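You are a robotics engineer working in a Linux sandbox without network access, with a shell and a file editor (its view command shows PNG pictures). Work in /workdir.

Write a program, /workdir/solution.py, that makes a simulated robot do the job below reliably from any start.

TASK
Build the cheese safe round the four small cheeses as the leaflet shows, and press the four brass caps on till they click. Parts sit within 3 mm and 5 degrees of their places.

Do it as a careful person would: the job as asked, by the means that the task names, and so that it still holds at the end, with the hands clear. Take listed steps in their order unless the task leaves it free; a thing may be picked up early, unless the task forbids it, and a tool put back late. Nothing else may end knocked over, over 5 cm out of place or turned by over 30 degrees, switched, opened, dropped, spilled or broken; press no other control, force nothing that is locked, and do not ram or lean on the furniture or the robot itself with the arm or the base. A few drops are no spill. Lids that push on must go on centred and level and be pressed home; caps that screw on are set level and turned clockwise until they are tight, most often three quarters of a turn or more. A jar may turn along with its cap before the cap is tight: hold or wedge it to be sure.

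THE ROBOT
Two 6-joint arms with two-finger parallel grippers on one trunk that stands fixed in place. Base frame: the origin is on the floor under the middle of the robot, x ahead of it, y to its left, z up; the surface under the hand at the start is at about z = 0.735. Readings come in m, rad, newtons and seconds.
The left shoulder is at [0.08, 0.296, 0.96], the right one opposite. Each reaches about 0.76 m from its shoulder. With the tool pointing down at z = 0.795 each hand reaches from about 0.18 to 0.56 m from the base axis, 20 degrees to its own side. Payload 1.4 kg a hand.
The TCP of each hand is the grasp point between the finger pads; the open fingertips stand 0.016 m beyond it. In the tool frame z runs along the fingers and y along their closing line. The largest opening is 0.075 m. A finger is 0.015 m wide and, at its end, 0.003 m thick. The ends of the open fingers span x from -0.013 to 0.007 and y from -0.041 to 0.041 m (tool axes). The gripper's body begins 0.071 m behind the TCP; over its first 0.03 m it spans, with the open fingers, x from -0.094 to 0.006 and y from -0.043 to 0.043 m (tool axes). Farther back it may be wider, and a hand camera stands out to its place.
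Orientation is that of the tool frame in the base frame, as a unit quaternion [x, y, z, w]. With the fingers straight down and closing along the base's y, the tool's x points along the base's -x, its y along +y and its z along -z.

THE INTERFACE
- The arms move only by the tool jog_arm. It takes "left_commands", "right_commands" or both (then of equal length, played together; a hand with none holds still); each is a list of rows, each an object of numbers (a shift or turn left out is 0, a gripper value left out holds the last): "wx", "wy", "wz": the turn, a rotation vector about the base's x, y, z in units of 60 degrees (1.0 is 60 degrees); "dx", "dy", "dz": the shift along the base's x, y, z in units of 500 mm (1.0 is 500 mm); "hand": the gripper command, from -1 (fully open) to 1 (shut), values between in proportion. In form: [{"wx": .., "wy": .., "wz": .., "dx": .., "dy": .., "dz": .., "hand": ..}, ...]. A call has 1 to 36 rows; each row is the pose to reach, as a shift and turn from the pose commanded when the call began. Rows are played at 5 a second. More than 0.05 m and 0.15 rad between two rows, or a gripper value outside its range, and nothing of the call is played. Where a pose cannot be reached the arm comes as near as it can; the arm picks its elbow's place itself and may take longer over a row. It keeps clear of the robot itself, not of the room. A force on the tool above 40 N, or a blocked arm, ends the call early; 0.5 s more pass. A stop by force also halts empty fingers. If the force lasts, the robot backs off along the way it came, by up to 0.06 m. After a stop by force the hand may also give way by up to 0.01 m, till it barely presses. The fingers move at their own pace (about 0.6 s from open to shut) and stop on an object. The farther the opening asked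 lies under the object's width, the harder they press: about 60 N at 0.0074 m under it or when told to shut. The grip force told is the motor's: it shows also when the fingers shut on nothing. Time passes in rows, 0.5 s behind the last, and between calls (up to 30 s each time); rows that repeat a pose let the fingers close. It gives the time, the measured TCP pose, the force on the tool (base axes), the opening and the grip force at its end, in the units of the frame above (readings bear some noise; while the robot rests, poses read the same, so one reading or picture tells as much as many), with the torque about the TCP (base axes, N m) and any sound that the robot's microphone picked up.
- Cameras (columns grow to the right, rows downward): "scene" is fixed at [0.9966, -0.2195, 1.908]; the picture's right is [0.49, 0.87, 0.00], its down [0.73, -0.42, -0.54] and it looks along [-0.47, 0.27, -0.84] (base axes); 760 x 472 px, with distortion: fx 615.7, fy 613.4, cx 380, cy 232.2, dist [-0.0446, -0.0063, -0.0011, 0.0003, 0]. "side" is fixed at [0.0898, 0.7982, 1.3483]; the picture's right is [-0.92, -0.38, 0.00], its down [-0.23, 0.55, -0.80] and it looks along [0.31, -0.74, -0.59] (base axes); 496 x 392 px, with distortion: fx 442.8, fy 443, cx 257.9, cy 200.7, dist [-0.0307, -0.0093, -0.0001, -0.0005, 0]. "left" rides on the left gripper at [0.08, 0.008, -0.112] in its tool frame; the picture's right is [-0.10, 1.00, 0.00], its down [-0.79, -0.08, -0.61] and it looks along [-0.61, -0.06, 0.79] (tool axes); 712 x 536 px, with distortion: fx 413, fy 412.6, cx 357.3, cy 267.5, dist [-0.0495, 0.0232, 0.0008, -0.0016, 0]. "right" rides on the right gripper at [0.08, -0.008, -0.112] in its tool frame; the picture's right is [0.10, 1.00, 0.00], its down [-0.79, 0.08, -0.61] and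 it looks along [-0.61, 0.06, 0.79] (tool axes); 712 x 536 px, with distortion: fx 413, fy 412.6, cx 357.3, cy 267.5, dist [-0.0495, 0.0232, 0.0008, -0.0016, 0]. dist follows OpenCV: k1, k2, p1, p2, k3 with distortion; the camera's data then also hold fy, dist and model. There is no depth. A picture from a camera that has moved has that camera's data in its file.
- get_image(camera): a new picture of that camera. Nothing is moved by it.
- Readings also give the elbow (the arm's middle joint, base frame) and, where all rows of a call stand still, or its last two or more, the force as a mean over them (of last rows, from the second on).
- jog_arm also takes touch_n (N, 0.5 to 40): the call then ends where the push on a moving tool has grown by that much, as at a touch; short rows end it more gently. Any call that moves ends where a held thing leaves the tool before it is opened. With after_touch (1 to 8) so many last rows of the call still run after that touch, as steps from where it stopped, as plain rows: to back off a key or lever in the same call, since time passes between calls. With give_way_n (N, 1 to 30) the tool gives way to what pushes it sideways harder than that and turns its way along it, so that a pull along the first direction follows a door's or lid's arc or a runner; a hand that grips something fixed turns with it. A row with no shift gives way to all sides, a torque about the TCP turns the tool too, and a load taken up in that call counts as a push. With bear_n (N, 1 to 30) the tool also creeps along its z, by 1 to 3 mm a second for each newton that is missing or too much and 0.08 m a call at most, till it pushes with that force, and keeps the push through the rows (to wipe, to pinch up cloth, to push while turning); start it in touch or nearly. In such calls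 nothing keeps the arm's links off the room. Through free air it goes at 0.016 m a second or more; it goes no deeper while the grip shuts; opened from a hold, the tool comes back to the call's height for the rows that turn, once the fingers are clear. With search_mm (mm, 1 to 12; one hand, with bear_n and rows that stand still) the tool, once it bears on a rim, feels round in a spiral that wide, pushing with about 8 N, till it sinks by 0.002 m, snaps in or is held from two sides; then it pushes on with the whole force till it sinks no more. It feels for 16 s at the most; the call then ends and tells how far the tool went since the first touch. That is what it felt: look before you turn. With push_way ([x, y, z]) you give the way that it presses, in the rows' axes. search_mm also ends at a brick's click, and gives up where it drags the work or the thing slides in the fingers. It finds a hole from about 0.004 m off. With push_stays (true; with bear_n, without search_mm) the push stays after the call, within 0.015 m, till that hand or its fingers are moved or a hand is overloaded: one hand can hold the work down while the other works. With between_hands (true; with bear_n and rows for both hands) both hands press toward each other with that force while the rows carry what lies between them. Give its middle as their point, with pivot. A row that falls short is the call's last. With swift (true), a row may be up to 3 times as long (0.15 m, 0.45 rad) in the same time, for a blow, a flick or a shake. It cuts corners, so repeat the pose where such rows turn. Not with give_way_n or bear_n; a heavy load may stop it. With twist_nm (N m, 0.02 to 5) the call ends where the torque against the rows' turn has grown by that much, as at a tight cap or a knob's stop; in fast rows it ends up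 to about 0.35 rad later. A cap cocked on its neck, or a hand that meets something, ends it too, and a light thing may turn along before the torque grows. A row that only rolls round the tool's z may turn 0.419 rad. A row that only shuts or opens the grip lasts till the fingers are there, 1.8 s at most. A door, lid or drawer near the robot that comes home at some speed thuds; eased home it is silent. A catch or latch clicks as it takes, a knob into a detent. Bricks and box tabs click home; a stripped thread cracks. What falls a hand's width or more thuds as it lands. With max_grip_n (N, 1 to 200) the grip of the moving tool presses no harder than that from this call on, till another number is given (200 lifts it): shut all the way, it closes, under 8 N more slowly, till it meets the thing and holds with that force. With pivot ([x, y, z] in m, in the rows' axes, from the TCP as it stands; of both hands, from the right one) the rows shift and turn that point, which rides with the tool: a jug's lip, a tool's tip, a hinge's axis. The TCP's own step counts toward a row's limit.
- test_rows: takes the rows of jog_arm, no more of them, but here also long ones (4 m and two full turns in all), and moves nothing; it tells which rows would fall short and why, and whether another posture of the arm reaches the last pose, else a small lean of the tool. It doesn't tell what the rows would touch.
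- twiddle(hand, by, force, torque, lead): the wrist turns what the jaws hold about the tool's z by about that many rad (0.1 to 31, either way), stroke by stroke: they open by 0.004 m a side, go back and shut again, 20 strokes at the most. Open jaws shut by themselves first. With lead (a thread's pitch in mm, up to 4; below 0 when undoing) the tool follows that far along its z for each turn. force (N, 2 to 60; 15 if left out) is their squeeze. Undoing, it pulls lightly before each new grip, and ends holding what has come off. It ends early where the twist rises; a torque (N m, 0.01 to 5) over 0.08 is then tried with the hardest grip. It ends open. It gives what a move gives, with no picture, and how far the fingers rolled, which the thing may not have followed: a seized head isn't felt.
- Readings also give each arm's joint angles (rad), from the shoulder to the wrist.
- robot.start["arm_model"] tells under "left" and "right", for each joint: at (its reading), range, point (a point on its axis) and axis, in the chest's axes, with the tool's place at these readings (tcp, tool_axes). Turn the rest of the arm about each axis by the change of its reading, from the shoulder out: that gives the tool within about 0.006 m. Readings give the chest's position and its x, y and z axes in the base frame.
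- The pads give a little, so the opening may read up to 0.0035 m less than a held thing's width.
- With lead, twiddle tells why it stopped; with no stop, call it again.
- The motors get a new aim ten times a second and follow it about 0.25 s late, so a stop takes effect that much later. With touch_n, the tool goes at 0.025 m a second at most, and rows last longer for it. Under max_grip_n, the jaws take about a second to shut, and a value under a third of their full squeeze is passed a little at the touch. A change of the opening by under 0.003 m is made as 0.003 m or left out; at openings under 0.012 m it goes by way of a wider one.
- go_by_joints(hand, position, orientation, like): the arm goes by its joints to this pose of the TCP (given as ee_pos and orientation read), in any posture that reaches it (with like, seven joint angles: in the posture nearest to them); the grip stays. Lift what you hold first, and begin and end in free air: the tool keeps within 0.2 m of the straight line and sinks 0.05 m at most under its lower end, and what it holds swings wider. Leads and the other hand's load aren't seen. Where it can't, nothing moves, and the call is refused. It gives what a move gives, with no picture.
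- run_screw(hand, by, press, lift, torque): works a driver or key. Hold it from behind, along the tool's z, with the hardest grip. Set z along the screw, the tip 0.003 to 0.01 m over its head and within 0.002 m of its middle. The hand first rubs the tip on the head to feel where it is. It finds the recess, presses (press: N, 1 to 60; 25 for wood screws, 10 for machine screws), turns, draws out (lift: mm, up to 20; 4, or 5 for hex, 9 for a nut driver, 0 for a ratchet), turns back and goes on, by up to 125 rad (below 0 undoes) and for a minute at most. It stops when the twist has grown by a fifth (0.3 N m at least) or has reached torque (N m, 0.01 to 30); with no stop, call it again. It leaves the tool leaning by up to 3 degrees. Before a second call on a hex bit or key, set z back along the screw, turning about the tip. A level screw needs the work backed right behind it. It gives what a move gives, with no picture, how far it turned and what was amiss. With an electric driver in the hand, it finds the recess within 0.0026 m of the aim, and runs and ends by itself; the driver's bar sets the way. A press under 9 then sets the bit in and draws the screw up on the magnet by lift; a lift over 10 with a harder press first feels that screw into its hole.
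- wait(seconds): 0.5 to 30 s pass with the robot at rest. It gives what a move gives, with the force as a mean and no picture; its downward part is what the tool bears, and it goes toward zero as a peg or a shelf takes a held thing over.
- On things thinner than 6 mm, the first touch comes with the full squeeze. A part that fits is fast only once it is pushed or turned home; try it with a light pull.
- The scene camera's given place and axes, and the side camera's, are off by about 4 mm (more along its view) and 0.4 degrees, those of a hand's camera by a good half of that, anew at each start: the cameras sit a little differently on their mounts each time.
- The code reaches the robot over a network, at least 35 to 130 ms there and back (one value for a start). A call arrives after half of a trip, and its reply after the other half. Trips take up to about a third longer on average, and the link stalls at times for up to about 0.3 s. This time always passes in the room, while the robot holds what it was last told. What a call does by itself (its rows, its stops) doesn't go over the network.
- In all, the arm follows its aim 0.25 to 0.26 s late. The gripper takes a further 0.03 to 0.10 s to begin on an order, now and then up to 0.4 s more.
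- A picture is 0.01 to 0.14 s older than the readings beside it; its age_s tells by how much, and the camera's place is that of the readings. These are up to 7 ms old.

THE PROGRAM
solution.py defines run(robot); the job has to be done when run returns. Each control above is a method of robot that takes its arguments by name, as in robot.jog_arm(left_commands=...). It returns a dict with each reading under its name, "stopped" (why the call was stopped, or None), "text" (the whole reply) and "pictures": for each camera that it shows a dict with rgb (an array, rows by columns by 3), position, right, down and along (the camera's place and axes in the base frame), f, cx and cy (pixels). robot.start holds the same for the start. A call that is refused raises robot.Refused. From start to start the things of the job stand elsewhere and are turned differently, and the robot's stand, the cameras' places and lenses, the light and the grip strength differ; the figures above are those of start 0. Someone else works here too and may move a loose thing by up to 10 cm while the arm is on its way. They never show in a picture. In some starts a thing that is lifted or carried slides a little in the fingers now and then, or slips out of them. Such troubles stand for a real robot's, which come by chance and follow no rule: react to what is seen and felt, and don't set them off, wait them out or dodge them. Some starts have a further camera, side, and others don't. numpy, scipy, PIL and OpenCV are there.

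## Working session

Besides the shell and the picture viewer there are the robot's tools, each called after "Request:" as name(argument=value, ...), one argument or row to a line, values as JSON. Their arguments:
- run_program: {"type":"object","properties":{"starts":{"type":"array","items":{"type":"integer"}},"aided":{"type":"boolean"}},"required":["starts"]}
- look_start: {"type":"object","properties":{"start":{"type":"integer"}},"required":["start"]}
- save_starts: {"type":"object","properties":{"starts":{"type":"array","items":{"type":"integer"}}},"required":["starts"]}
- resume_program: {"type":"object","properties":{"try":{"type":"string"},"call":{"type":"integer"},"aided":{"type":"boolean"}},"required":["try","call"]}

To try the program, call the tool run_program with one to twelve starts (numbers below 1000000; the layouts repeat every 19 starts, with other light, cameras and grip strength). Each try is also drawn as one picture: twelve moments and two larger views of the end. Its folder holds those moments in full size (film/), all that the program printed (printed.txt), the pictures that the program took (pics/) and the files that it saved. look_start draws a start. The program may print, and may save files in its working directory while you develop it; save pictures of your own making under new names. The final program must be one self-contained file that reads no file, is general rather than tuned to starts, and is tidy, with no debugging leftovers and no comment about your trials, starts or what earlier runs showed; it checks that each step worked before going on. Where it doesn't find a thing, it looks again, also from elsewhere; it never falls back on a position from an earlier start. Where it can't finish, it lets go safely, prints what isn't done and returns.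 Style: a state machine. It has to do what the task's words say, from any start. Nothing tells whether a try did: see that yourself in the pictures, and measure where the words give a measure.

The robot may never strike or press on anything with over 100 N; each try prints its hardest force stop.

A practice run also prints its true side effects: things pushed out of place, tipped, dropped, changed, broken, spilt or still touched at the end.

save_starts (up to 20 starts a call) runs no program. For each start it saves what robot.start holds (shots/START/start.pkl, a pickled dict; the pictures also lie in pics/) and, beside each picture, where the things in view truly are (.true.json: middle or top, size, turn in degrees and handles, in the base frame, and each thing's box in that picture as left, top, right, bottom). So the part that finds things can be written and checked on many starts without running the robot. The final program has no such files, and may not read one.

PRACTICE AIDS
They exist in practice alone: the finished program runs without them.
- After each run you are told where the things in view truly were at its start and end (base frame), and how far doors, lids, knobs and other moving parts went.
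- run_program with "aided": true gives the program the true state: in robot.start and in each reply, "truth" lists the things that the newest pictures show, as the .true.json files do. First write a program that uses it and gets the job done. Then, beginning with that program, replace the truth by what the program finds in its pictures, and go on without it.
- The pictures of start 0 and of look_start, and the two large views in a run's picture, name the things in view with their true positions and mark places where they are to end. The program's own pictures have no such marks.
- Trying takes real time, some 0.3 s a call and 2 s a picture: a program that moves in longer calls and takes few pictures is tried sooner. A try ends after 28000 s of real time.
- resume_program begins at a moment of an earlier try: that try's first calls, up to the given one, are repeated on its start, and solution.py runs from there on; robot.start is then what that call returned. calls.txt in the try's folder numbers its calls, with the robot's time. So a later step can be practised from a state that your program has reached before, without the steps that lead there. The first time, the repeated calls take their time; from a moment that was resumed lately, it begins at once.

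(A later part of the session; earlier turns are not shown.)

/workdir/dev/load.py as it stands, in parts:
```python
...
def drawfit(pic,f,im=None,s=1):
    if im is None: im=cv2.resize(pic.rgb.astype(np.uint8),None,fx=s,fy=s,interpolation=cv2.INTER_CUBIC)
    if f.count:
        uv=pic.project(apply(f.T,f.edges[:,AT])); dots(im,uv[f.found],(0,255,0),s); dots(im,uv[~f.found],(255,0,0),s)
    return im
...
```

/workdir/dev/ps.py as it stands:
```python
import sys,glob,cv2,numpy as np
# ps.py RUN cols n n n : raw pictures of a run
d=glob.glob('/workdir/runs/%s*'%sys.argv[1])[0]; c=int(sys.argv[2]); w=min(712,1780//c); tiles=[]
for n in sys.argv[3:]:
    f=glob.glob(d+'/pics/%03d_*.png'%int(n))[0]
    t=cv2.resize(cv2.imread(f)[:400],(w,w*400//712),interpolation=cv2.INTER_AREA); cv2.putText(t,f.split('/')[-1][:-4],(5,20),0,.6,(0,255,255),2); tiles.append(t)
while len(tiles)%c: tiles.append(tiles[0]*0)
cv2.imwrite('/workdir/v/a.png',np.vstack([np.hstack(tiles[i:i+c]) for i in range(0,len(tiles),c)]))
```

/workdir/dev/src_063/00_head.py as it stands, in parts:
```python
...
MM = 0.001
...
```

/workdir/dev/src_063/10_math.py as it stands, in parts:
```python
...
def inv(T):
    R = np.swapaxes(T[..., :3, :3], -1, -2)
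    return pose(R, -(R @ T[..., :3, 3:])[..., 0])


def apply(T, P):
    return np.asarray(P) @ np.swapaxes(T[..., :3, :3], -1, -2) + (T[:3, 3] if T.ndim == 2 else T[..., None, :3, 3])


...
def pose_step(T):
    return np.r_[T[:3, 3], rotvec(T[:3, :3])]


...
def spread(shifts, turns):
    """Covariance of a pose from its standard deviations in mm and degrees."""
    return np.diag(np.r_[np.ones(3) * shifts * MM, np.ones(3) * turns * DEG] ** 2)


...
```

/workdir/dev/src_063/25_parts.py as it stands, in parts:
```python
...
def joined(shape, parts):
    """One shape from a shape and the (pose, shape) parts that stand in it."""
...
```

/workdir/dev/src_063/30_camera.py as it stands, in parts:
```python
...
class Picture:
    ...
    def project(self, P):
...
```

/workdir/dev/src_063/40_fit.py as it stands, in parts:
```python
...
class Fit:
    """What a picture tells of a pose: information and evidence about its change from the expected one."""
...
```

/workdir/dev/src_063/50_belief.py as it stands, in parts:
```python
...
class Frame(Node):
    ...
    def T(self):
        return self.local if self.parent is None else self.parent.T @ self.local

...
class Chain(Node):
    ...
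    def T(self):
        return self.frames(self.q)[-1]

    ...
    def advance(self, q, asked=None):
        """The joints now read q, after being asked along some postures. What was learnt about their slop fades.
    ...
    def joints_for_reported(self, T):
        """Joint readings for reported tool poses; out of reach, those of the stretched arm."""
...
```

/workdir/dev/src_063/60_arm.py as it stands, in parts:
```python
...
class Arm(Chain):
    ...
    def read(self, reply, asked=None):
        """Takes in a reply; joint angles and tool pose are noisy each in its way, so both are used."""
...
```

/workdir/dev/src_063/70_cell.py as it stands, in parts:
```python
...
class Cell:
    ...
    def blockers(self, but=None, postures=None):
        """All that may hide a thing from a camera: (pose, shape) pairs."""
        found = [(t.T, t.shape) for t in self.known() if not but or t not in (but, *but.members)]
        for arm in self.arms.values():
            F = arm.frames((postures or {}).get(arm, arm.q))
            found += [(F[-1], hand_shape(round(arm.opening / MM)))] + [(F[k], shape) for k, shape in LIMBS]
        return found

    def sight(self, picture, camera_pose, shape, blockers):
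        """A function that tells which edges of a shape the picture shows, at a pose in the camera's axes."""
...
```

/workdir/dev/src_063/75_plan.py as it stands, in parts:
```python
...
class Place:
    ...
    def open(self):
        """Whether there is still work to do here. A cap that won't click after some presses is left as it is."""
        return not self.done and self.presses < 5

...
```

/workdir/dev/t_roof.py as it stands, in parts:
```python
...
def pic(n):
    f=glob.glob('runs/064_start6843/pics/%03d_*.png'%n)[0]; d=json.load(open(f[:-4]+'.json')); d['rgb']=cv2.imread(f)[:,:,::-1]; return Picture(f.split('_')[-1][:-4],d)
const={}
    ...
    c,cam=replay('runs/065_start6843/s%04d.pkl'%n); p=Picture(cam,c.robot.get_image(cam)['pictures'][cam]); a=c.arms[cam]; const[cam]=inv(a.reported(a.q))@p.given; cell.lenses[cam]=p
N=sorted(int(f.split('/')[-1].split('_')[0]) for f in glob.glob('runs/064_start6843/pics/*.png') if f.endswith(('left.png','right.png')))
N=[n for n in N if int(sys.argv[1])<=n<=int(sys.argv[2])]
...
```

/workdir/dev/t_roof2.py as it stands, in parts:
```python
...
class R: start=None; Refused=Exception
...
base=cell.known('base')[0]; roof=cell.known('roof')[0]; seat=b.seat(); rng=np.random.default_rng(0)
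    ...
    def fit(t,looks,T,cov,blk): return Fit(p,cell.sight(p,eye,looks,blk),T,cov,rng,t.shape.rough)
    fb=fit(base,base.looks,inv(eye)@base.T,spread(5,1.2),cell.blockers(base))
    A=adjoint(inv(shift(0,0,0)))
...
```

View /workdir/v/roofc.png

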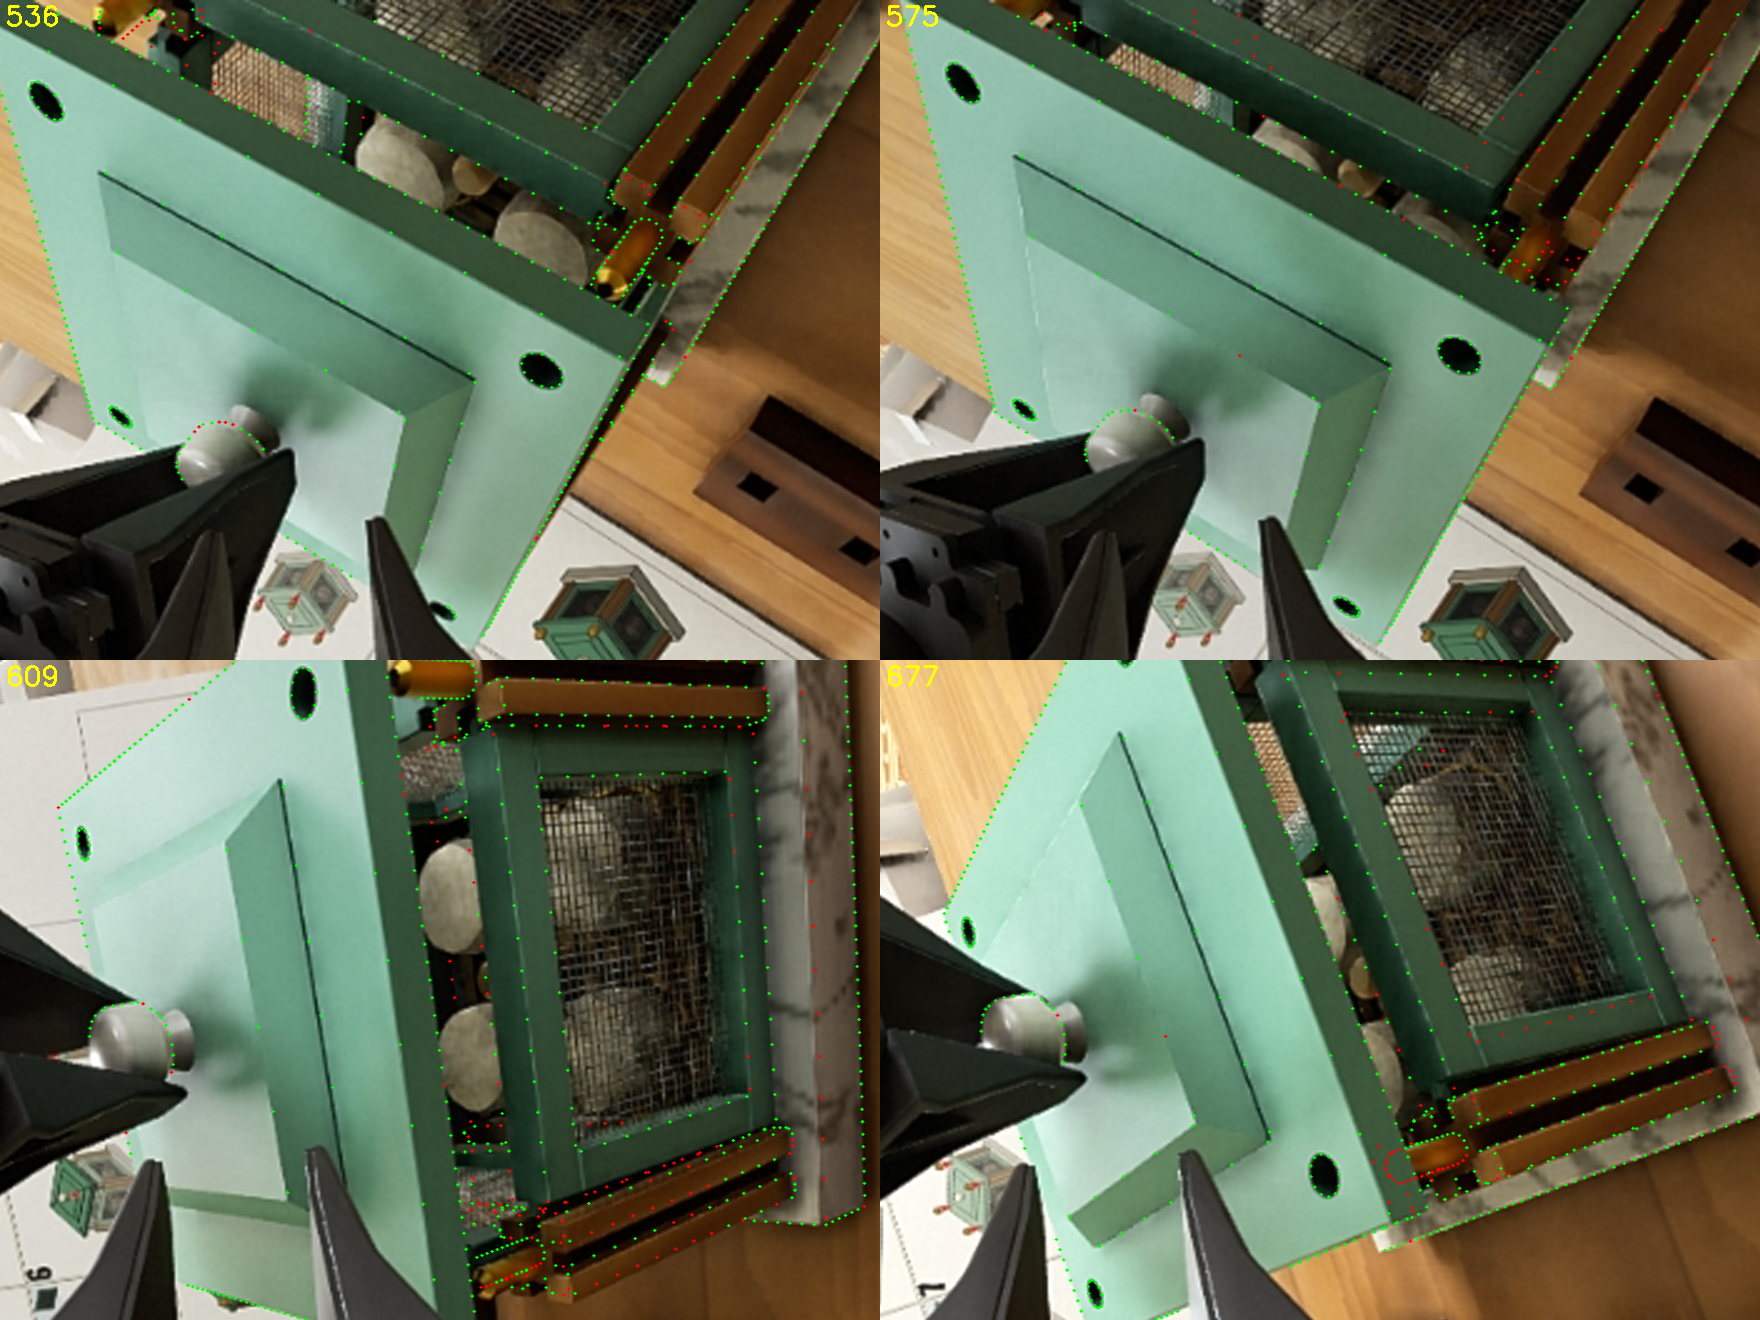

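```bash
cd /workdir; sed -n 1,300p src/60_arm.py; sed -n 165,185p src/75_plan.py; grep -l "search_mm" -r dev/*.py src 2>/dev/null
```

```text
# ---------------------------------------------------------------- moving an arm

class Trouble(Exception):
    """A step did not go as it should."""


class NoWay(Trouble):
    """A move could not be planned; nothing has moved."""


DOWN = np.diag([-1.0, 1.0, -1.0])
STIFFNESS = np.array([80.0, 80, 80, 10, 10, 10])        # N m per rad
LOADS = {"roof": 2.8, "rack": 0.9, "panel": 0.8, "cheese": 0.55, "post": 0.55, "cap": 0.3}      # N
SHAKE = np.array([0.6, 1.2, -1.2, 1, 1, 1]) * DEG
DRAG = np.array([0.1, 0.15]) * DEG      # how far shoulder and elbow trail as they lift, for each N m that they bear


def tool_pose(p, head=0.0, tilt=0.0):
    """The tool at p, its back towards the heading head, and its fingers tilted that way from straight down."""
    return pose(rz(head) @ ry(-tilt) @ DOWN, p)


def way_off(T):
    """The way in which open jaws come off a part: up, as far as that leads between them, else back along the fingers."""
    y, z = T[..., :3, 1], T[..., :3, 2]
    return unit(UP - y * y[..., 2:] - 2 * z * y[..., 2:] ** 2)


def shares(A, B, way, turn):
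    """Equal steps from one pose to another, none longer than a way and a turn."""
    count = int(max(np.array(apart(A, B)) / (way, turn))) + 1
    return np.arange(1, count + 1) / count


class Arm(Chain):
    def __init__(self, cell, side):
        self.cell, self.side, self.held = cell, side, None
        self.claims = []            # postures that the other arm has to leave free
        self.signs = np.array([1, 1, 1, 1, 1, 1]) if side == "right" else np.array([-1, 1, 1, 1, -1, -1])
        super().__init__(cell.belief, side, self.joint_reading(cell.robot.start))
        self.read(cell.robot.start)
        self.lose_aim()
        self.trim = np.array([0, -0.08, -0.14, 0.11, 0, 0]) * DEG

    def joint_reading(self, reply):
        return (np.array(reply[self.side + "_joint angles"])[[0, 1, 3, 4, 5, 6]] - [0, 0, 0, 0, np.pi / 2, 0]) * self.signs

    def read(self, reply, asked=None):
        """Takes in a reply; joint angles and tool pose are noisy each in its way, so both are used."""
        q = self.joint_reading(reply)
        F = self.unfold(self.drawn, q)
        told = pose(Rotation.from_quat(reply[self.side + "_orientation"]).as_matrix(), reply[self.side + "_ee_pos"])
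        J = np.array([adjoint(inv(F[-1]) @ F[j])[:, 3 + JOINT_AXES[j]] for j in range(6)]).T
        noise = spread(0.15, 0.045) / (0.04 * DEG) ** 2
        self.advance(q + J.T @ np.linalg.solve(J @ J.T + noise, pose_step(inv(F[-1]) @ told)), asked)
        self.opening = reply[self.side + "_opening"]
        self.force = np.array(reply.get(self.side + "_mean force") or reply[self.side + "_wrist_force"])

    def lose_aim(self):
        """The aim is where the tool should be, and the pose sent differs from it by what the load takes.
        At the start and after a stop of either arm, both are only guessed."""
        self.aim = self.sent = self.reported(self.q)
        self.aim_known = False

    def bearing(self, T):
        """The command under which the soft joints hold the tool at T, with its load."""
        if not self.held:
            return T
        q = self.joints_for_reported(T)
        middle = apply(self.frames(q)[-1] @ self.held.local, self.held.shape.middle)
        return self.reported(self.pushing(q, middle, LOADS[self.held.kind] * UP))

    def play(self, aims, opening=None, **options):
        """Sends reported tool poses as rows and lets the arm come to rest."""
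        poses = [self.bearing(T) for T in aims]
        legs = zip([self.sent] + poses, poses)
        poses = [between(A, B, share) for A, B in legs for share in shares(A, B, 0.049, 0.148)] + poses[-1:] * 2
        for first in range(0, len(poses), 36):
            part = poses[first:first + 36]
            steps = [np.r_[(T - self.sent)[:3, 3] / 0.5, rotvec(T[:3, :3] @ self.sent[:3, :3].T) / (60 * DEG)] for T in part]
            rows = [dict(zip(("dx", "dy", "dz", "wx", "wy", "wz"), map(float, s))) for s in steps]
            for row in rows if opening is not None else ():
                row["hand"] = float(np.clip(1 - 2 * opening / WIDEST, -1, 1))
            reply = self.cell.call("jog_arm", **{self.side + "_commands": rows}, **options)
            stopped = reply["stopped"] or next((f"{key}: {reply[key]}" for key in reply if "out of reach" in key), None)
            self.aim, self.sent = aims[-1], part[-1]
            self.read(reply, None if stopped else self.joints_for_reported(np.array(part)))
            if stopped:
                self.lose_aim()
                self.other.lose_aim()
                raise Trouble(stopped)

    def set_aim(self):
        """In free air: makes the commanded pose a known one again, if the robot lets it."""
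        T = self.reported(self.q)
        with contextlib.suppress(Trouble):
            self.read(self.cell.call("go_by_joints", hand=self.side, position=T[:3, 3].tolist(),
                                     orientation=Rotation.from_matrix(T[:3, :3]).as_quat().tolist()))
            self.aim, self.sent, self.aim_known = T, T, True

    def grip(self, opening, force=200):
        self.play([self.aim], opening, max_grip_n=force)

    # -- room to move

    def balls(self, F, opening, held=True):
        """Hand, arm and load as balls, for link frames F."""
        parts = [placed(F[-1], hand_balls(round(opening / MM))), self.limb_balls(F)]
        if held and self.held:
            parts.append(placed(F[-1] @ self.held.local, self.held.shape.balls))
        return np.concatenate(parts, -2)

    @staticmethod
    def limb_balls(F):
        return np.concatenate([placed(F[k], balls) for k, balls in LIMB_BALLS], -2)

    @staticmethod
    def fist(F, opening):
        """A few large balls round the hand and its camera."""
        tip = opening / MM / 2
        balls = [(-4, tip, 0, 18), (-4, -tip, 0, 18), (-25, 0, -40, 45), (-44, 30, -70, 52), (-44, -30, -70, 52),
                 (-44, 0, -130, 42), (30, 0, -118, 25), (85, 0, -119, 32)]
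        return placed(F[-1], np.array(balls) * MM)

    def bulk(self, F, opening):
        """A few large balls round the arm, to keep the two arms apart."""
        parts = [self.fist(F, opening), self.limb_balls(F)]
        if self.held:
            parts.append(placed(F[-1] @ self.held.local, self.held.shape.balls[::9] + (0, 0, 0, 0.01)))
        return np.concatenate(parts, -2)

    def room(self, q, opening=None, held=True, ignore=(), far=0.04):
        """The least gap to everything else, for each row of joint readings."""
        F, opening, other = self.frames(q), self.opening if opening is None else opening, self.other
        balls = self.balls(F, opening, held)
        gap = clearance(balls, self.cell.obstacles(ignore), far)
        gap = np.minimum(gap, (balls[..., 2] - balls[..., 3] - self.cell.floor(balls)).min(1))
        if other not in ignore:
            mine = self.bulk(F, opening)
            others = other.bulk(other.frames(np.array([other.q, *other.claims])), other.opening).reshape(-1, 4)
            apart_by = np.linalg.norm(mine[:, :, None, :3] - others[:, :3], axis=-1) - mine[..., 3:] - others[:, 3]
            gap = np.minimum(gap, apart_by.min((1, 2)) - 0.008)
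        return np.minimum(gap, self.room_to_self(self.fist(F, opening)))

    def room_to_self(self, balls):
        """Keeps the hand off the trunk, the shelf that the arms stand on, and its own shoulder."""
        P = balls[..., :3]
        shelf = np.linalg.norm(np.maximum(P[..., ::2] - (0.163, 0.86), 0), axis=-1)
        shoulder = np.linalg.norm(P - self.root, axis=-1) - 0.09
        return (np.minimum(np.minimum(shelf, shoulder), P[..., 0] - 0.115) - balls[..., 3]).min(1)

    # -- paths

    def stride(self, a, b):
        """About how far the hand goes between two postures."""
        return (np.abs(a - b) * [0.5, 0.5, 0.4, 0.25, 0.2, 0.12]).sum(-1)

    def ways_out(self, q, margin):
        """From a tight spot: ways up, back along the fingers or aside, each as far as needed to gain room."""
        T, gap, steps = self.frames(q)[-1], self.room(q[None])[0], np.arange(1, 15)[:, None] * 0.012
        aside = [unit((np.cos(a), np.sin(a), 0.4)) for a in np.arange(8) * np.pi / 4]
        directions = [UP, unit(UP - T[:3, 2]), -T[:3, 2], *aside]
        lines = list(self.joints_for(moved(T, steps * np.array(directions)[:, None]), 2)[0]) if gap < margin else []
        ways = [(gap, [q])]
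        for line in lines and [lines[0], self.nodded(q, np.zeros(3), -steps), *lines[1:]]:
            gaps = self.room(line)
            good = np.cumprod((self.spare(line) > min(0.02, self.spare(q) - 0.01)) & (gaps > gap - 0.003)) > 0
            if good.any():
                last = np.argmax(np.minimum(gaps[good], margin + 0.004))
                ways.append((gaps[last], [q, *line[:last + 1]]))
            if len(ways) > 3 and max(gap for gap, _ in ways) > 0.012:
                break
        enough = min(max(gap for gap, _ in ways) - 0.004, 0.01)
        return [way for gap, way in ways if gap > enough]

    def path_to(self, goal, margin):
        """A path, as legs of postures, that keeps the margin or nearly as much as its ends have; or None."""
        if self.room(goal[None])[0] < -0.003:
            return None
        exits = [self.ways_out(q, margin) for q in (self.q, goal)]
        mouths = np.array([way[-1] for ways in exits for way in ways])
        spots, gaps = self.frames(mouths)[-1][:, :3, 3], self.room(mouths)

        def free(q):
            away = np.linalg.norm(self.frames(q)[-1][:, None, :3, 3] - spots, axis=-1)
            need = gaps - 0.002 + 0.25 * np.maximum(away - 0.01, 0) + np.clip(0.5 * (away - 0.02), 0, np.maximum(-gaps, 0))
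            return self.room(q) > np.minimum(need.min(1), margin)

        def joined(a, b):
            line = np.linspace(a, b, int(self.stride(a, b) / 0.015) + 3)[1:-1]
            return free(line[len(line) // 8::max(1, len(line) // 4)]).all() and free(line).all()

        def legs(out, corners, back):
            return [leg for leg in (out[1:], *([q] for q in corners), [back[-1]], back[-2::-1]) if leg]

        for out, back in itertools.product(*exits):
            if joined(out[-1], back[-1]):
                return legs(out, [], back)
        trees = [[(way, [way[-1]]) for way in ways] for ways in exits]
        for width in (0.15, 0.25, 0.35, 0.5, 0.5, 0.7):
            share = self.cell.rng.uniform(-0.1, 1.1, (150, 1))
            via = self.q + share * (goal - self.q) + self.cell.rng.normal(size=(150, 6)) * width * [0.6, 1, 1, 1, 0.6, 0.6]
            via = np.clip(via, LOWEST + (0.1, 0.1, 0.42, 0.1, 0.25, 0.1), HIGHEST - (0.1, 0.1, 0.1, 0.1, 0.25, 0.1))
            via = via[free(via)]
            for q in via[np.argsort(self.stride(via, self.q) + self.stride(via, goal))][:20]:
                links = []
                for tree, ways in zip(trees, exits):
                    near = tree[:len(ways)] + sorted(tree[len(ways):], key=lambda node: self.stride(node[1][-1], q))[:2]
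                    links.append(next((node for node in near if joined(node[1][-1], q)), None))
                    if links[-1]:
                        tree.append((links[-1][0], links[-1][1] + [q]))
                if all(links):
                    (out, ahead), (back, behind) = links
                    return legs(out, ahead[1:] + [q] + behind[:0:-1], back)
        return None

    def rest(self, insist=True):
        """Gets out of the other arm's way and out of the cameras' sight. If that one bars the way, it goes first."""
        s = 1 if self.side == "left" else -1
        goal = self.joints_for(tool_pose((0.29, 0.46 * s, 1.06), 0.6 * s, 0.2))[0]
        try:
            if self.stride(self.q, goal) > 0.03:
                self.travel(goal, False)
        except NoWay:
            if not insist or self.other.claims:
                raise
            self.other.rest(False)
            self.travel(goal, False)

    def travel(self, goal, first=True):
        """Goes round everything to a posture, aiming high for the joints' drag. If it comes first, the other arm makes way."""
        if not self.aim_known and self.room(self.q[None])[0] > 0.012:
            self.set_aim()
        way, first = np.linspace(self.q, goal, 12), first and not self.other.held
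        if first and (self.room(way) < np.minimum(self.room(way, ignore=[self.other]), 0.035)).any():
            self.other.rest()
        legs = self.path_to(goal, 0.022)
        if not legs and first:
            self.other.rest()
        legs = legs or self.path_to(goal, 0.014)
        if not legs:
            raise NoWay("no free path")
        start, aims = self.joints_for_reported(self.aim), []
        for leg in legs:
            for corner in leg:
                T = self.reported(np.linspace(start, corner, 12))
                steps = np.array([apart(A, B) for A, B in zip(T, T[1:])]).max(0) * 11
                length = max(steps[0] / 0.044, steps[1] / 0.135, np.abs(corner - start).max() / 0.17)
                t = np.linspace(0, 1, int(1.35 * length) + 2 + (len(leg) == 1))[1:, None]
                aims += list(start + (corner - start) * (0.3 * t + 0.7 * t * t * (3 - 2 * t)))
                start = corner
            aims += aims[-1:]
        aims = np.array(aims)
        aims[:-1, 1:3] -= DRAG * self.strain(aims[:-1])[:, :2]
        self.play(list(self.reported(aims)))

    # -- fine moves

    def steer(self, *corners, step=0.015):
        """Commands one posture after the other, in rows of at most this step."""
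        start, aims = self.joints_for_reported(self.aim), []
        for corner in corners:
            way, turn = apart(self.reported(start), self.reported(corner))
            rows = int(max(way / step, turn / (6 * step))) + 1
            aims += list(self.reported(np.linspace(start, corner, rows + 1)[1:]))
            start = corner
        self.play(aims)

    def line(self, T, step=0.015):
        """Takes the tool straight to a true pose."""
        start = self.frames(self.joints_for_reported(self.aim))[-1]
        way, turn = apart(start, T)
        rows = int(max(way / step, turn / (5 * step))) + 1
        q, spare = self.joints_for(np.array([between(start, T, (k + 1) / rows) for k in range(rows)]))
        if spare.min() < min(-0.08, spare[0] - 0.01) or spare[-1] < -0.12:
            raise NoWay("out of reach")
        self.steer(*q, step=0.022)

    def withdraw(self, way):
        """Takes the hand up and away.
        If the arm is too short for that, an empty hand backs along its fingers, or the shoulder lifts."""
        T, step = self.T, 0.008 if self.held else 0.015
        for direction in (UP,) if self.held else (way_off(T), unit(UP - T[:3, 2]), -T[:3, 2]):
            with contextlib.suppress(NoWay):
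                return self.line(moved(T, way * direction), step)
        return self.steer(self.nodded(self.q, np.zeros(3), -way), step=step)

    def levers(self, q, point):
        """How a point that rides with the tool (given in the room) moves with each joint."""
        F = self.frames(q)
        return np.array([np.cross(F[j][:3, JOINT_AXES[j]], point - F[j][:3, 3]) for j in range(6)]).T

    def pushing(self, q, point, force):
        """The command under which the soft joints, held at q, push with this force at a point."""
        return q + self.levers(q, point).T @ force / STIFFNESS

    def above(self, T, height):
        """The posture for a tool pose raised by some height. If the arm is too short for that, the shoulder does the rest."""
def along_panel(xs):
    return [(x, 107, abs(x) / 30) for x in xs]


ALONG_POST = [(x, z, abs(z - 85) / 60 - x / 14) for x in (0, -7) for z in range(40, 116, 15)]
HANDLING = {
    "rack": Handling(14, 60, 10, 35, upright_grips(24, [(0, 38, 0), (0, 43, 0.4)], range(-20, 66, 7))),
    "cheese": Handling(40.5, 2, 8, 35, [*upright_grips(24, [(0, 24, 0)], range(-30, 55, 7)),
                                        *upright_grips(36, [(-6, 25, 1)], range(38, 55, 4))]),
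    "lying cheese": Handling(40.5, 2, 8, 35, lying_cheese_grips(range(-54, 55, 3))),
    "post": Handling(22, 60, 9, 40, [*upright_grips(4, [(0, 105, 0), (0, 90, 0)], range(-20, 81, 10)),
                                     *upright_grips(4, [(0, 72, 0.1), (0, 55, 0.4)], range(30, 81, 10))]),
    "panel": Handling(12, 60, 10, 35, upright_grips(2, along_panel(range(-40, 41, 20)), range(-30, 81, 10))),
    "roof": Handling(26, 60, 10, 35, upright_grips(24, [(0, 41, 0)], range(-20, 51, 10))),
    "cap": Handling(18, 60, 8, 35, upright_grips(24, [(0, 21, 0)], range(-20, 51, 10))),
    "lying cap": Handling(18, 60, 8, 35, lying_cap_grips((0, 180))),
    "awkward cap": Handling(18, 7, 9, 35, lying_cap_grips([a + b for a in range(0, 360, 90) for b in range(-20, 21, 10)])),
    "fallen post": Handling(22, 60, 8, 45, upright_grips(4, ALONG_POST, range(-20, 91, 10))),
    "awkward post": Handling(22, 60, 8, 45, turning_grips()),
    "fallen panel": Handling(12, 60, 6, 45, [
        *upright_grips(2, along_panel(range(-45, 46, 15)), range(-60, 81, 10)),
```

```bash
cd /workdir && python3 - <<'E'
s=open('dev/t_roof2.py').read()
i=s.index("    fb=fit(base")
s=s[:i]+'''    posts=[m for m in base.members if m.kind=='post']; frame=joined(base.shape,[(t.local,t.shape) for t in posts])
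    blk=cell.blockers(base)+[(m.T,m.shape) for m in base.members if m.kind=='panel']
    fr=fit(roof,roof.looks,inv(eye)@roof.T,spread(5,4),cell.blockers(roof))
    fs=[fit(base,frame,inv(eye)@base.T,spread(w,w/4),blk) for w in (2,3,5,5,5,7,7)]; fb=max(fs,key=lambda f:f.share-.3*f.misfit)
    off=pose_step(inv(fb.T@inv(base.T)@seat)@fr.T)*U; off[5]=(off[5]+45)%90-45
    print(n,'frame',[round(f.share,2) for f in fs],fb.count,'roof off',off,'vs belief',pose_step(inv(inv(eye)@base.T)@fb.T)*U)
    im=cv2.resize(p.rgb.astype(np.uint8),None,fx=2.5,fy=2.5,interpolation=cv2.INTER_CUBIC); drawfit(p,fb,im,2.5)
    for m in base.members:
        f=max((fit(m,m.shape,fb.T@m.local,spread(w,w/2),cell.blockers(m)) for w in (1,2,4,4)),key=lambda f:f.share)
        if f.count>30:
            print('    ',m.kind,np.round(m.local[:2,3]*1e3),'%.2f n%d'%(f.share,f.count),pose_step(inv(fb.T@m.local)@f.T)*U)
            if m.kind=='panel': drawfit(p,f,im,2.5)
    c=(p.project(apply(fb.T,np.array([[0,0,.09]])))[0]*2.5).astype(int); x=np.clip(c[0]-440,0,im.shape[1]-880); y=np.clip(c[1]-400,0,im.shape[0]-760)
    t=im[y:y+760,x:x+880].copy(); cv2.putText(t,str(n),(5,25),0,.9,(255,255,0),2); tiles.append(t)
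cv2.imwrite('v/roofc.png',np.vstack([np.hstack(tiles[i:i+2]) for i in range(0,len(tiles),2)])[:,:,::-1])
'''
open('dev/t_roof3.py','w').write(s)
E
OMP_NUM_THREADS=1 timeout 500 python3 dev/t_roof3.py 536 575 609 677
```

```text
536 frame [np.float64(0.67), np.float64(0.66), np.float64(0.91), np.float64(0.76), np.float64(0.9), np.float64(0.9), np.float64(0.76)] 185 roof off [ 8.43 -2.32 29.06 -0.71  2.54  0.15] vs belief [-4.12  0.12  0.59  0.24 -1.7  -0.08]
     post [-70.  70.] 0.95 n111 [-0.47 -1.88  0.21 -0.93  0.16 -0.9 ]
     panel [-70.   0.] 0.94 n62 [ 0.88 -0.99  1.11 -0.58 -0.4   0.36]
575 frame [np.float64(0.78), np.float64(0.74), np.float64(0.72), np.float64(0.72), np.float64(0.75), np.float64(0.75), np.float64(0.77)] 138 roof off [-1.27  0.54 23.11  0.34  0.03  0.21] vs belief [-0.89 -0.2   0.88 -0.2  -0.1  -0.08]
     post [-70.  70.] 0.82 n103 [-0.44  1.64 -1.66 -2.07  0.62 -0.69]
     panel [-70.   0.] 0.86 n64 [ 0.53 -2.83 -2.44  1.09  0.55  0.9 ]
609 frame [np.float64(0.64), np.float64(0.66), np.float64(0.8), np.float64(0.78), np.float64(0.78), np.float64(0.77), np.float64(0.77)] 332 roof off [12.48 -0.69 19.81  0.79  4.86  0.76] vs belief [-1.41  0.62 11.1  -1.05 -4.39 -0.41]
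     post [-70. -70.] 0.89 n105 [ 0.58 -2.24 -3.71  0.56 -0.83  0.73]
     post [-70.  70.] 0.93 n142 [ 0.01 -0.86 -0.32 -0.36  0.2   0.09]
     panel [-70.   0.] 0.90 n81 [-2.02  6.33 -9.45 -0.78  0.86  0.34]
677 frame [np.float64(0.72), np.float64(0.7), np.float64(0.72), np.float64(0.76), np.float64(0.77), np.float64(0.72), np.float64(0.74)] 255 roof off [ 2.26 -3.36 24.4   2.11  2.25  0.3 ] vs belief [ 2.33 -1.6  -0.05 -1.73 -2.27 -0.42]
     post [-70.  70.] 0.84 n130 [-0.44 -0.23  2.12 -1.1   0.33 -0.17]
     panel [-70.   0.] 0.92 n94 [ 1.42 -1.62  2.75  0.98  1.67  0.51]
```

View /workdir/v/roofc.png

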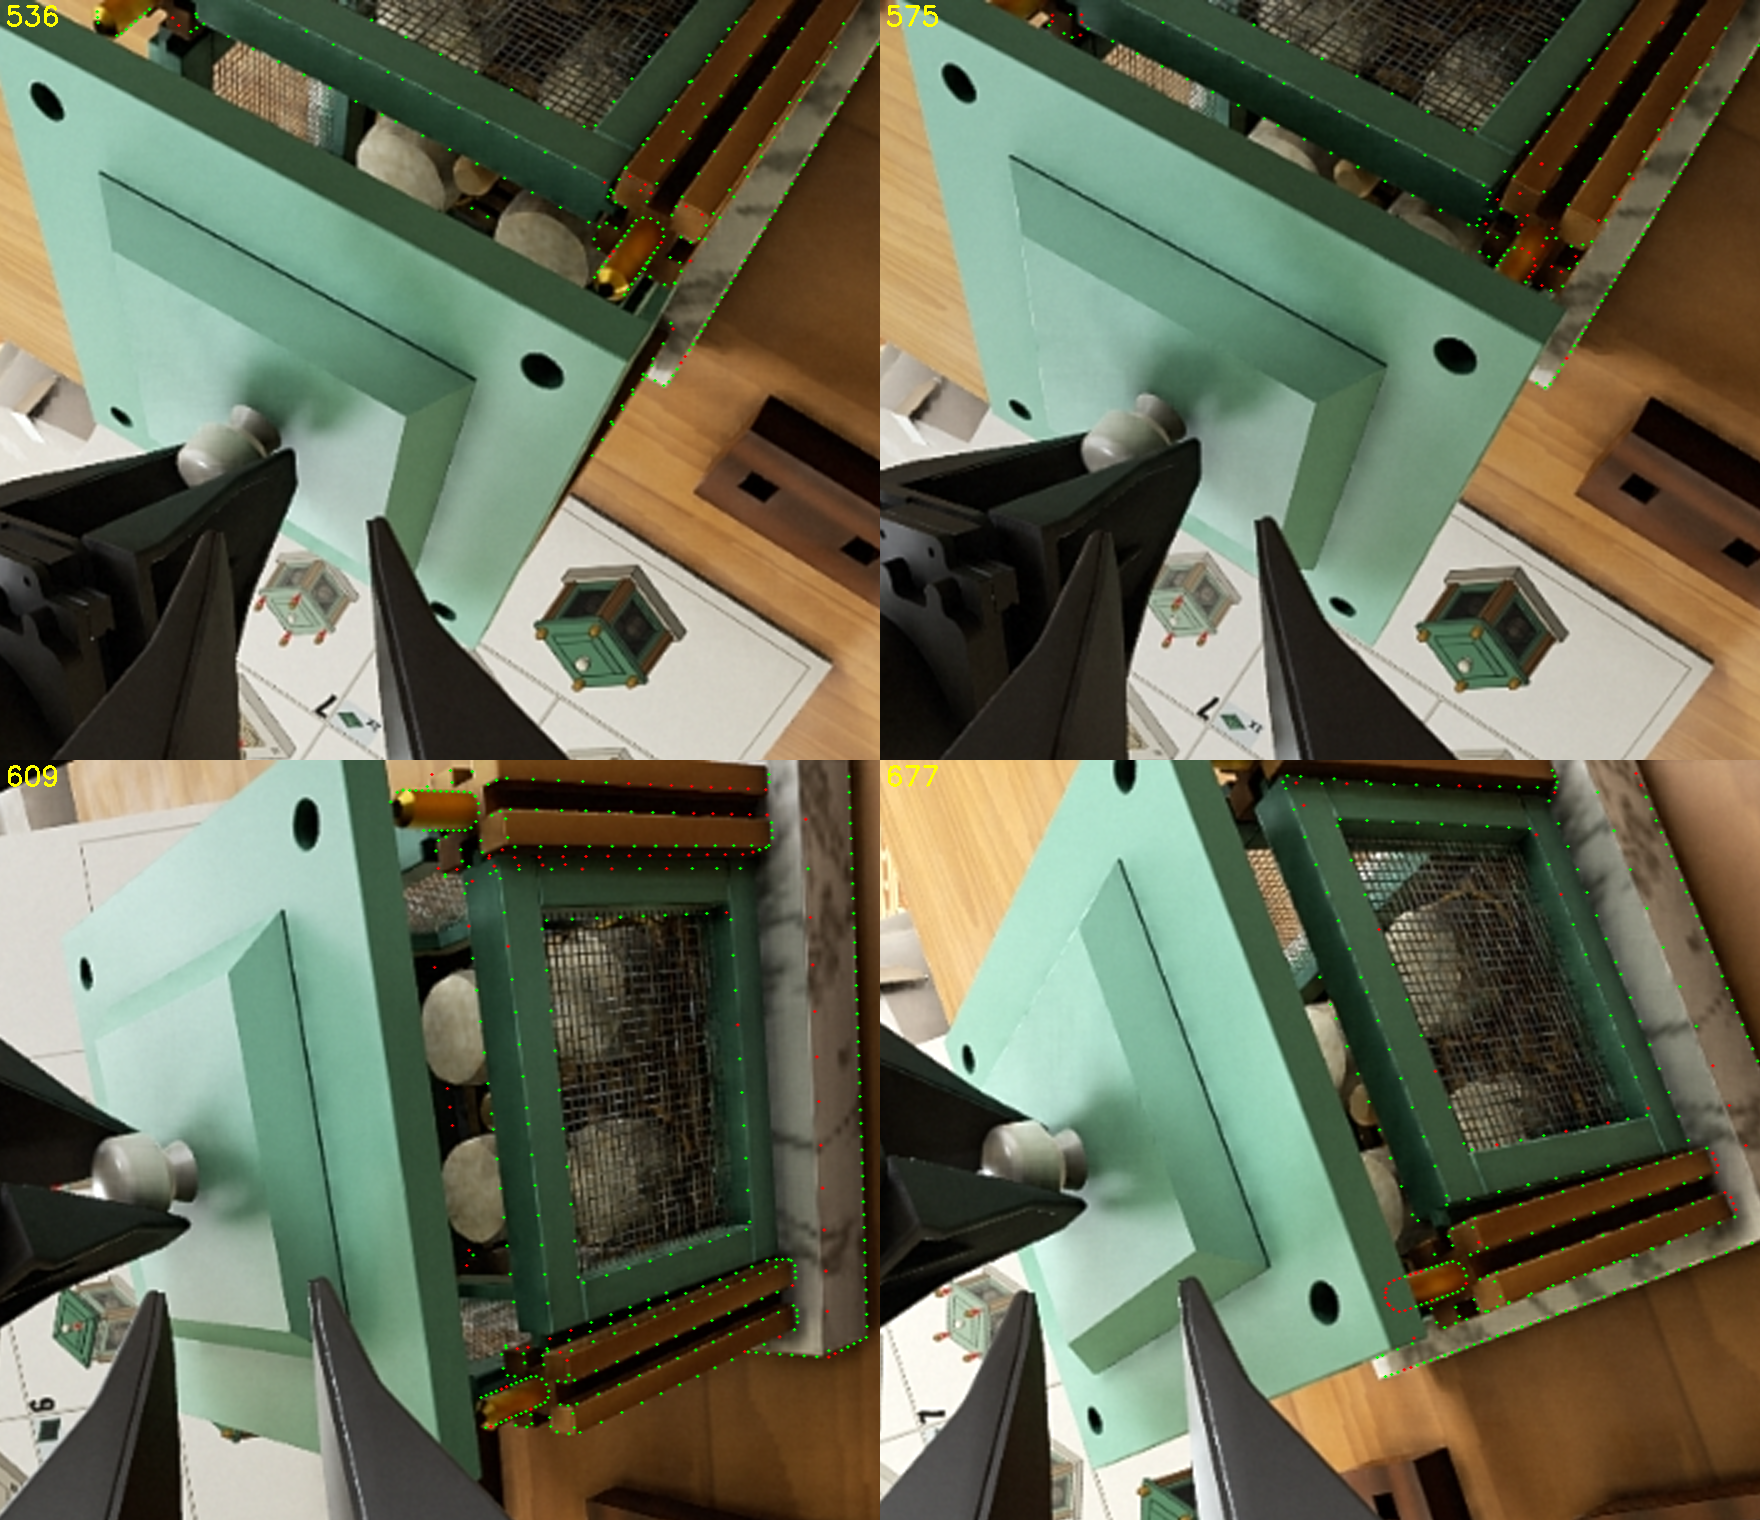

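```bash
cd /workdir && python3 - <<'E'
s=open('dev/t_roof.py').read()
i=s.index("N=sorted(")
s=s[:i]+'''tiles=[]; roof.known=False
N=sorted(int(f.split('/')[-1].split('_')[0]) for f in glob.glob('runs/064_start6843/pics/*.png') if f.endswith(('left.png','right.png')))
cell.right.held=None
for n in [n for n in N if int(sys.argv[1])<=n<=int(sys.argv[2])]:
    p=pic(n); a=cell.arms[p.camera]; a.advance(a.joints_for_reported(p.given@inv(const[p.camera]))); eye=cell.cameras[p.camera].T
    def fit(t,looks,T,cov,blk): return Fit(p,cell.sight(p,eye,looks,blk),T,cov,rng,t.shape.rough)
    blk=cell.blockers(base)+[(m.T,m.shape) for m in base.members]
    fs=[fit(base,base.looks,inv(eye)@base.T,spread(w,w/4),cell.blockers(base)) for w in (2,3,5)]; fb=max(fs,key=lambda f:f.share)
    if fb.count<250 or fb.share<.6: continue
    P=[]; im=cv2.resize(p.rgb.astype(np.uint8),None,fx=2,fy=2,interpolation=cv2.INTER_CUBIC); drawfit(p,fb,im,2)
    for m in base.members:
        f=max((fit(m,m.shape,fb.T@m.local,spread(.5,w),cell.blockers(m)) for w in (1,2,3)),key=lambda f:f.share)
        if f.count>40 and m.kind=='post':
            tip=(apply(inv(fb.T)@f.T,(0,0,.148))-apply(m.local,(0,0,.148)))/MM
            P.append('%s %.2f %s'%(np.sign(m.local[:2,3]).astype(int),f.share,np.round(tip[:2],1)))
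    print(n,p.camera,'%.2f n%d'%(fb.share,fb.count),' | '.join(P))
    if str(n) in sys.argv[3:]:
        c=(p.project(apply(fb.T,np.array([[0,0,.09]])))[0]*2).astype(int); x=np.clip(c[0]-440,0,im.shape[1]-880); y=np.clip(c[1]-380,0,im.shape[0]-760)
        t=im[y:y+760,x:x+880].copy(); cv2.putText(t,str(n),(5,25),0,.9,(255,255,0),2); tiles.append(t)
if tiles: cv2.imwrite('v/roofc.png',np.vstack([np.hstack(tiles[i:i+2]) for i in range(0,len(tiles),2)])[:,:,::-1])
'''
open('dev/t_roof4.py','w').write(s)
E
OMP_NUM_THREADS=1 timeout 500 python3 dev/t_roof4.py 480 532 519 520
```

```text
488 left 0.63 n287 [1 1] 0.44 [0.4 0.1]
491 right 0.86 n893 [ 1 -1] 0.98 [3.  1.6] | [-1 -1] 0.94 [0.1 0.1] | [-1  1] 0.88 [0.  0.5] | [1 1] 0.94 [ 0.1 -0. ]
492 left 0.68 n430 [ 1 -1] 0.84 [-0.2 -0. ] | [1 1] 0.52 [-21.3   8. ]
495 right 0.85 n894 [ 1 -1] 0.98 [3.1 1.6] | [-1 -1] 0.95 [0.1 0.1] | [-1  1] 0.91 [0.1 0.4] | [1 1] 0.79 [-0.1  0.4]
496 left 0.71 n423 [ 1 -1] 0.90 [ 0.1 -0.1] | [1 1] 0.47 [0.4 0.3]
499 right 0.86 n895 [ 1 -1] 0.98 [2.2 1.1] | [-1 -1] 0.95 [0.2 0.1] | [-1  1] 0.88 [0.  0.5] | [1 1] 0.92 [-0.  -0.1]
500 left 0.71 n424 [ 1 -1] 0.90 [ 0.  -0.1] | [1 1] 0.55 [0.3 0. ]
506 right 0.84 n894 [ 1 -1] 0.98 [2.  1.1] | [-1 -1] 0.96 [0.1 0.1] | [-1  1] 0.88 [-0.3  0.1] | [1 1] 0.80 [-0.2 -0.1]
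507 left 0.66 n431 [ 1 -1] 0.94 [ 0.  -0.1] | [1 1] 0.48 [0.8 0.2]
```

View /workdir/v/roofc.png

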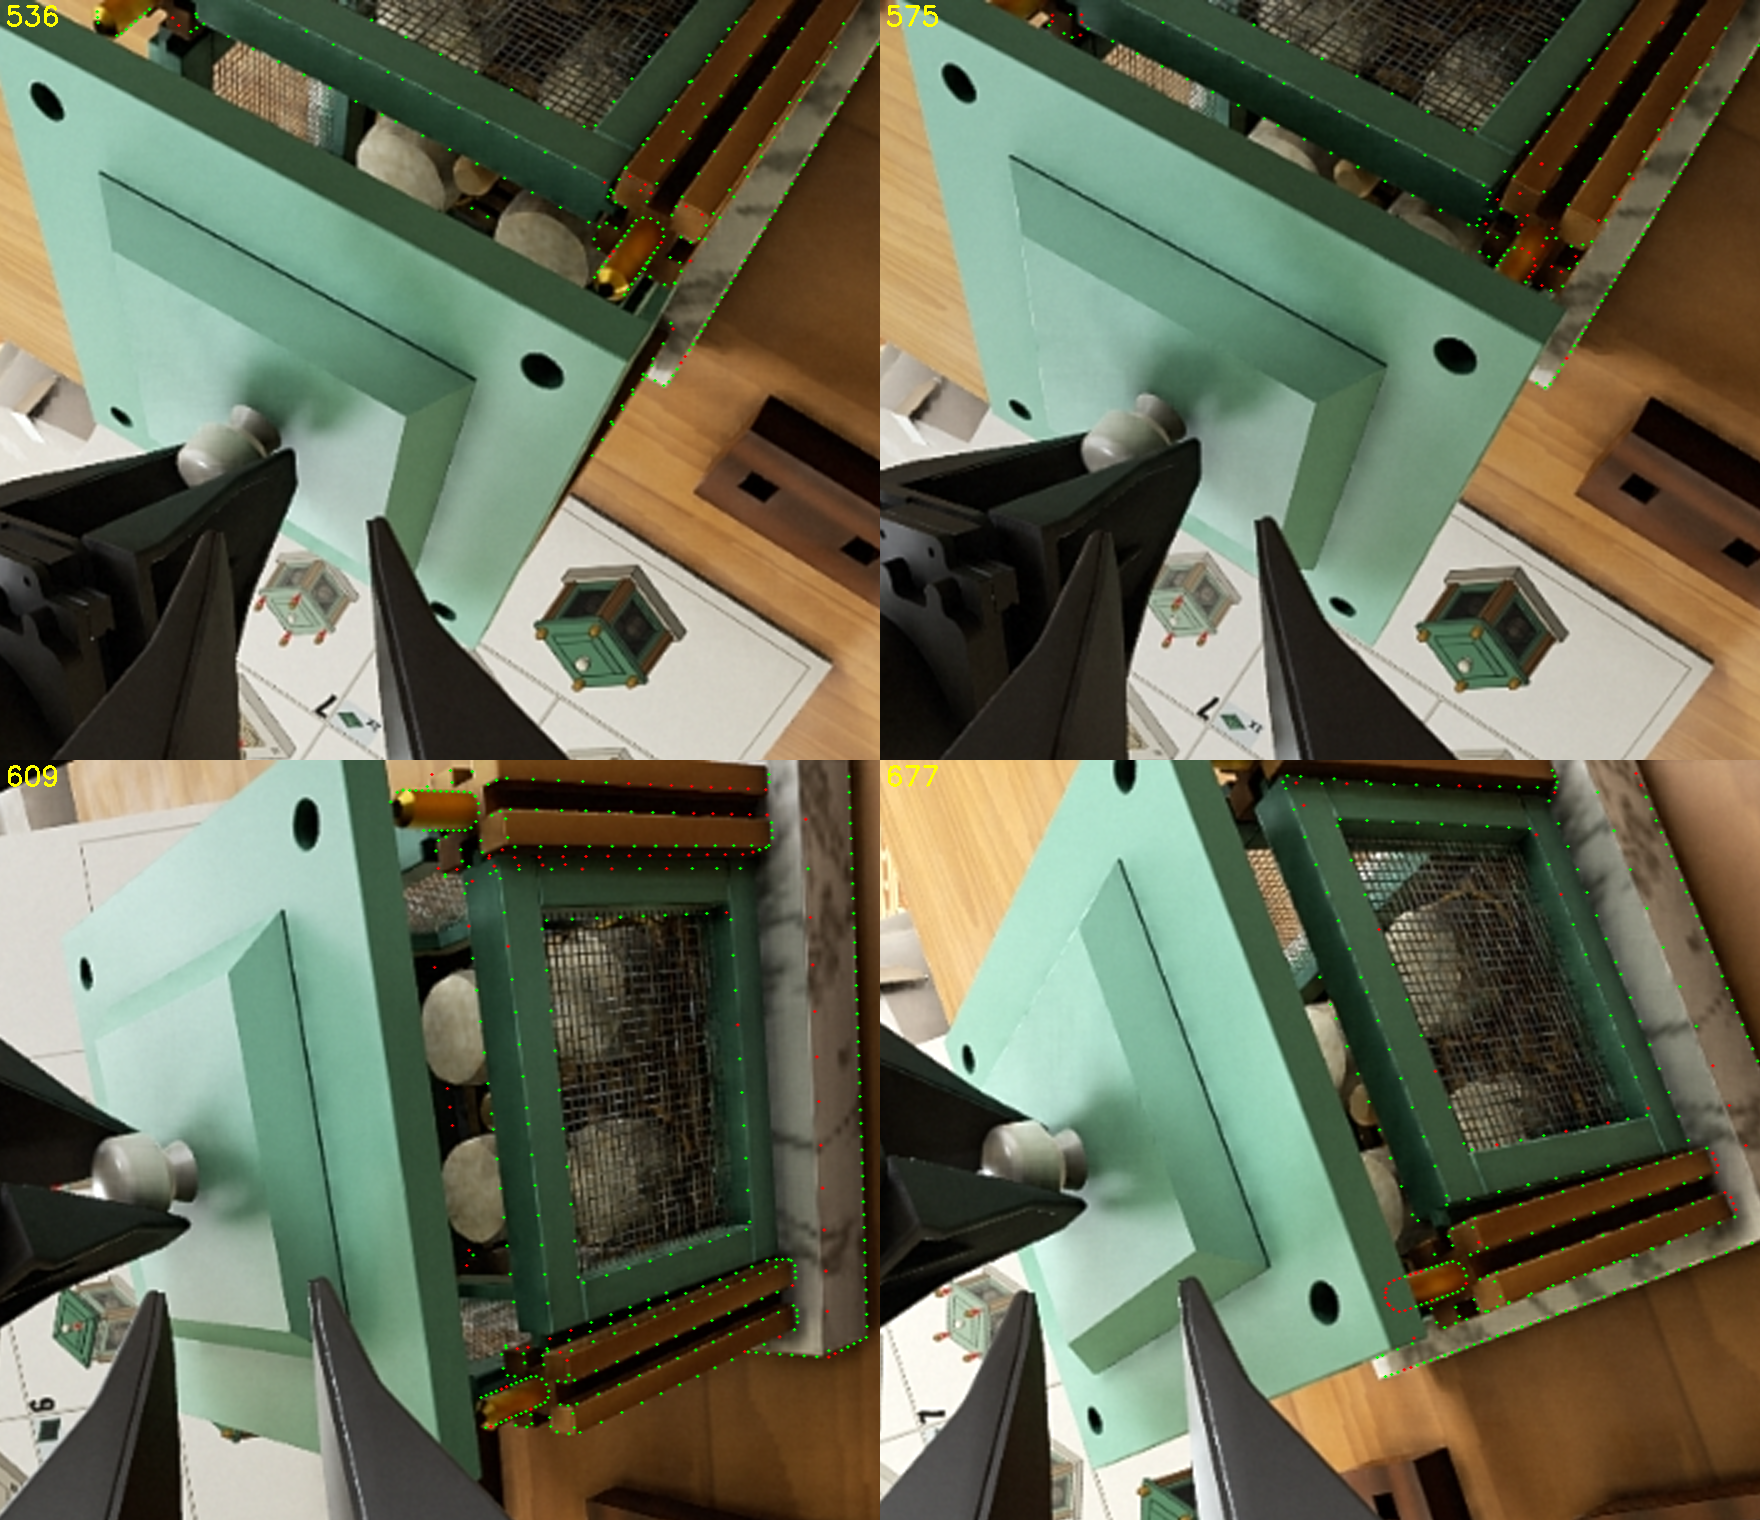

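```bash
cd /workdir && python3 dev/ps.py 064_start6843 3 506 515 519 507 516 520 523 529 532 && cp v/a.png v/roofd.png; sed -n 452,485p runs/064_start6843/calls.txt | tr '\n' ';'
```

```text
452 867.4 s jog_arm;453 869.6 s jog_arm;454 871.8 s jog_arm;455 874.0 s jog_arm;456 876.2 s jog_arm;457 876.4 s get_image;458 876.7 s get_image;459 878.7 s jog_arm;460 881.7 s jog_arm;461 884.3 s jog_arm;462 887.6 s jog_arm;463 891.0 s jog_arm;464 892.9 s jog_arm;465 893.0 s get_image;466 893.6 s get_image;467 895.4 s jog_arm;468 897.0 s jog_arm;469 897.1 s get_image;470 897.9 s get_image;471 900.1 s jog_arm;472 904.4 s jog_arm;473 904.4 s get_image;474 906.3 s jog_arm;475 906.4 s get_image;476 909.0 s jog_arm;477 910.4 s jog_arm;478 912.4 s jog_arm;479 912.5 s get_image;480 917.5 s jog_arm;481 923.7 s jog_arm;482 923.8 s get_image;483 925.1 s jog_arm;484 930.0 s jog_arm;485 930.1 s get_image;
```

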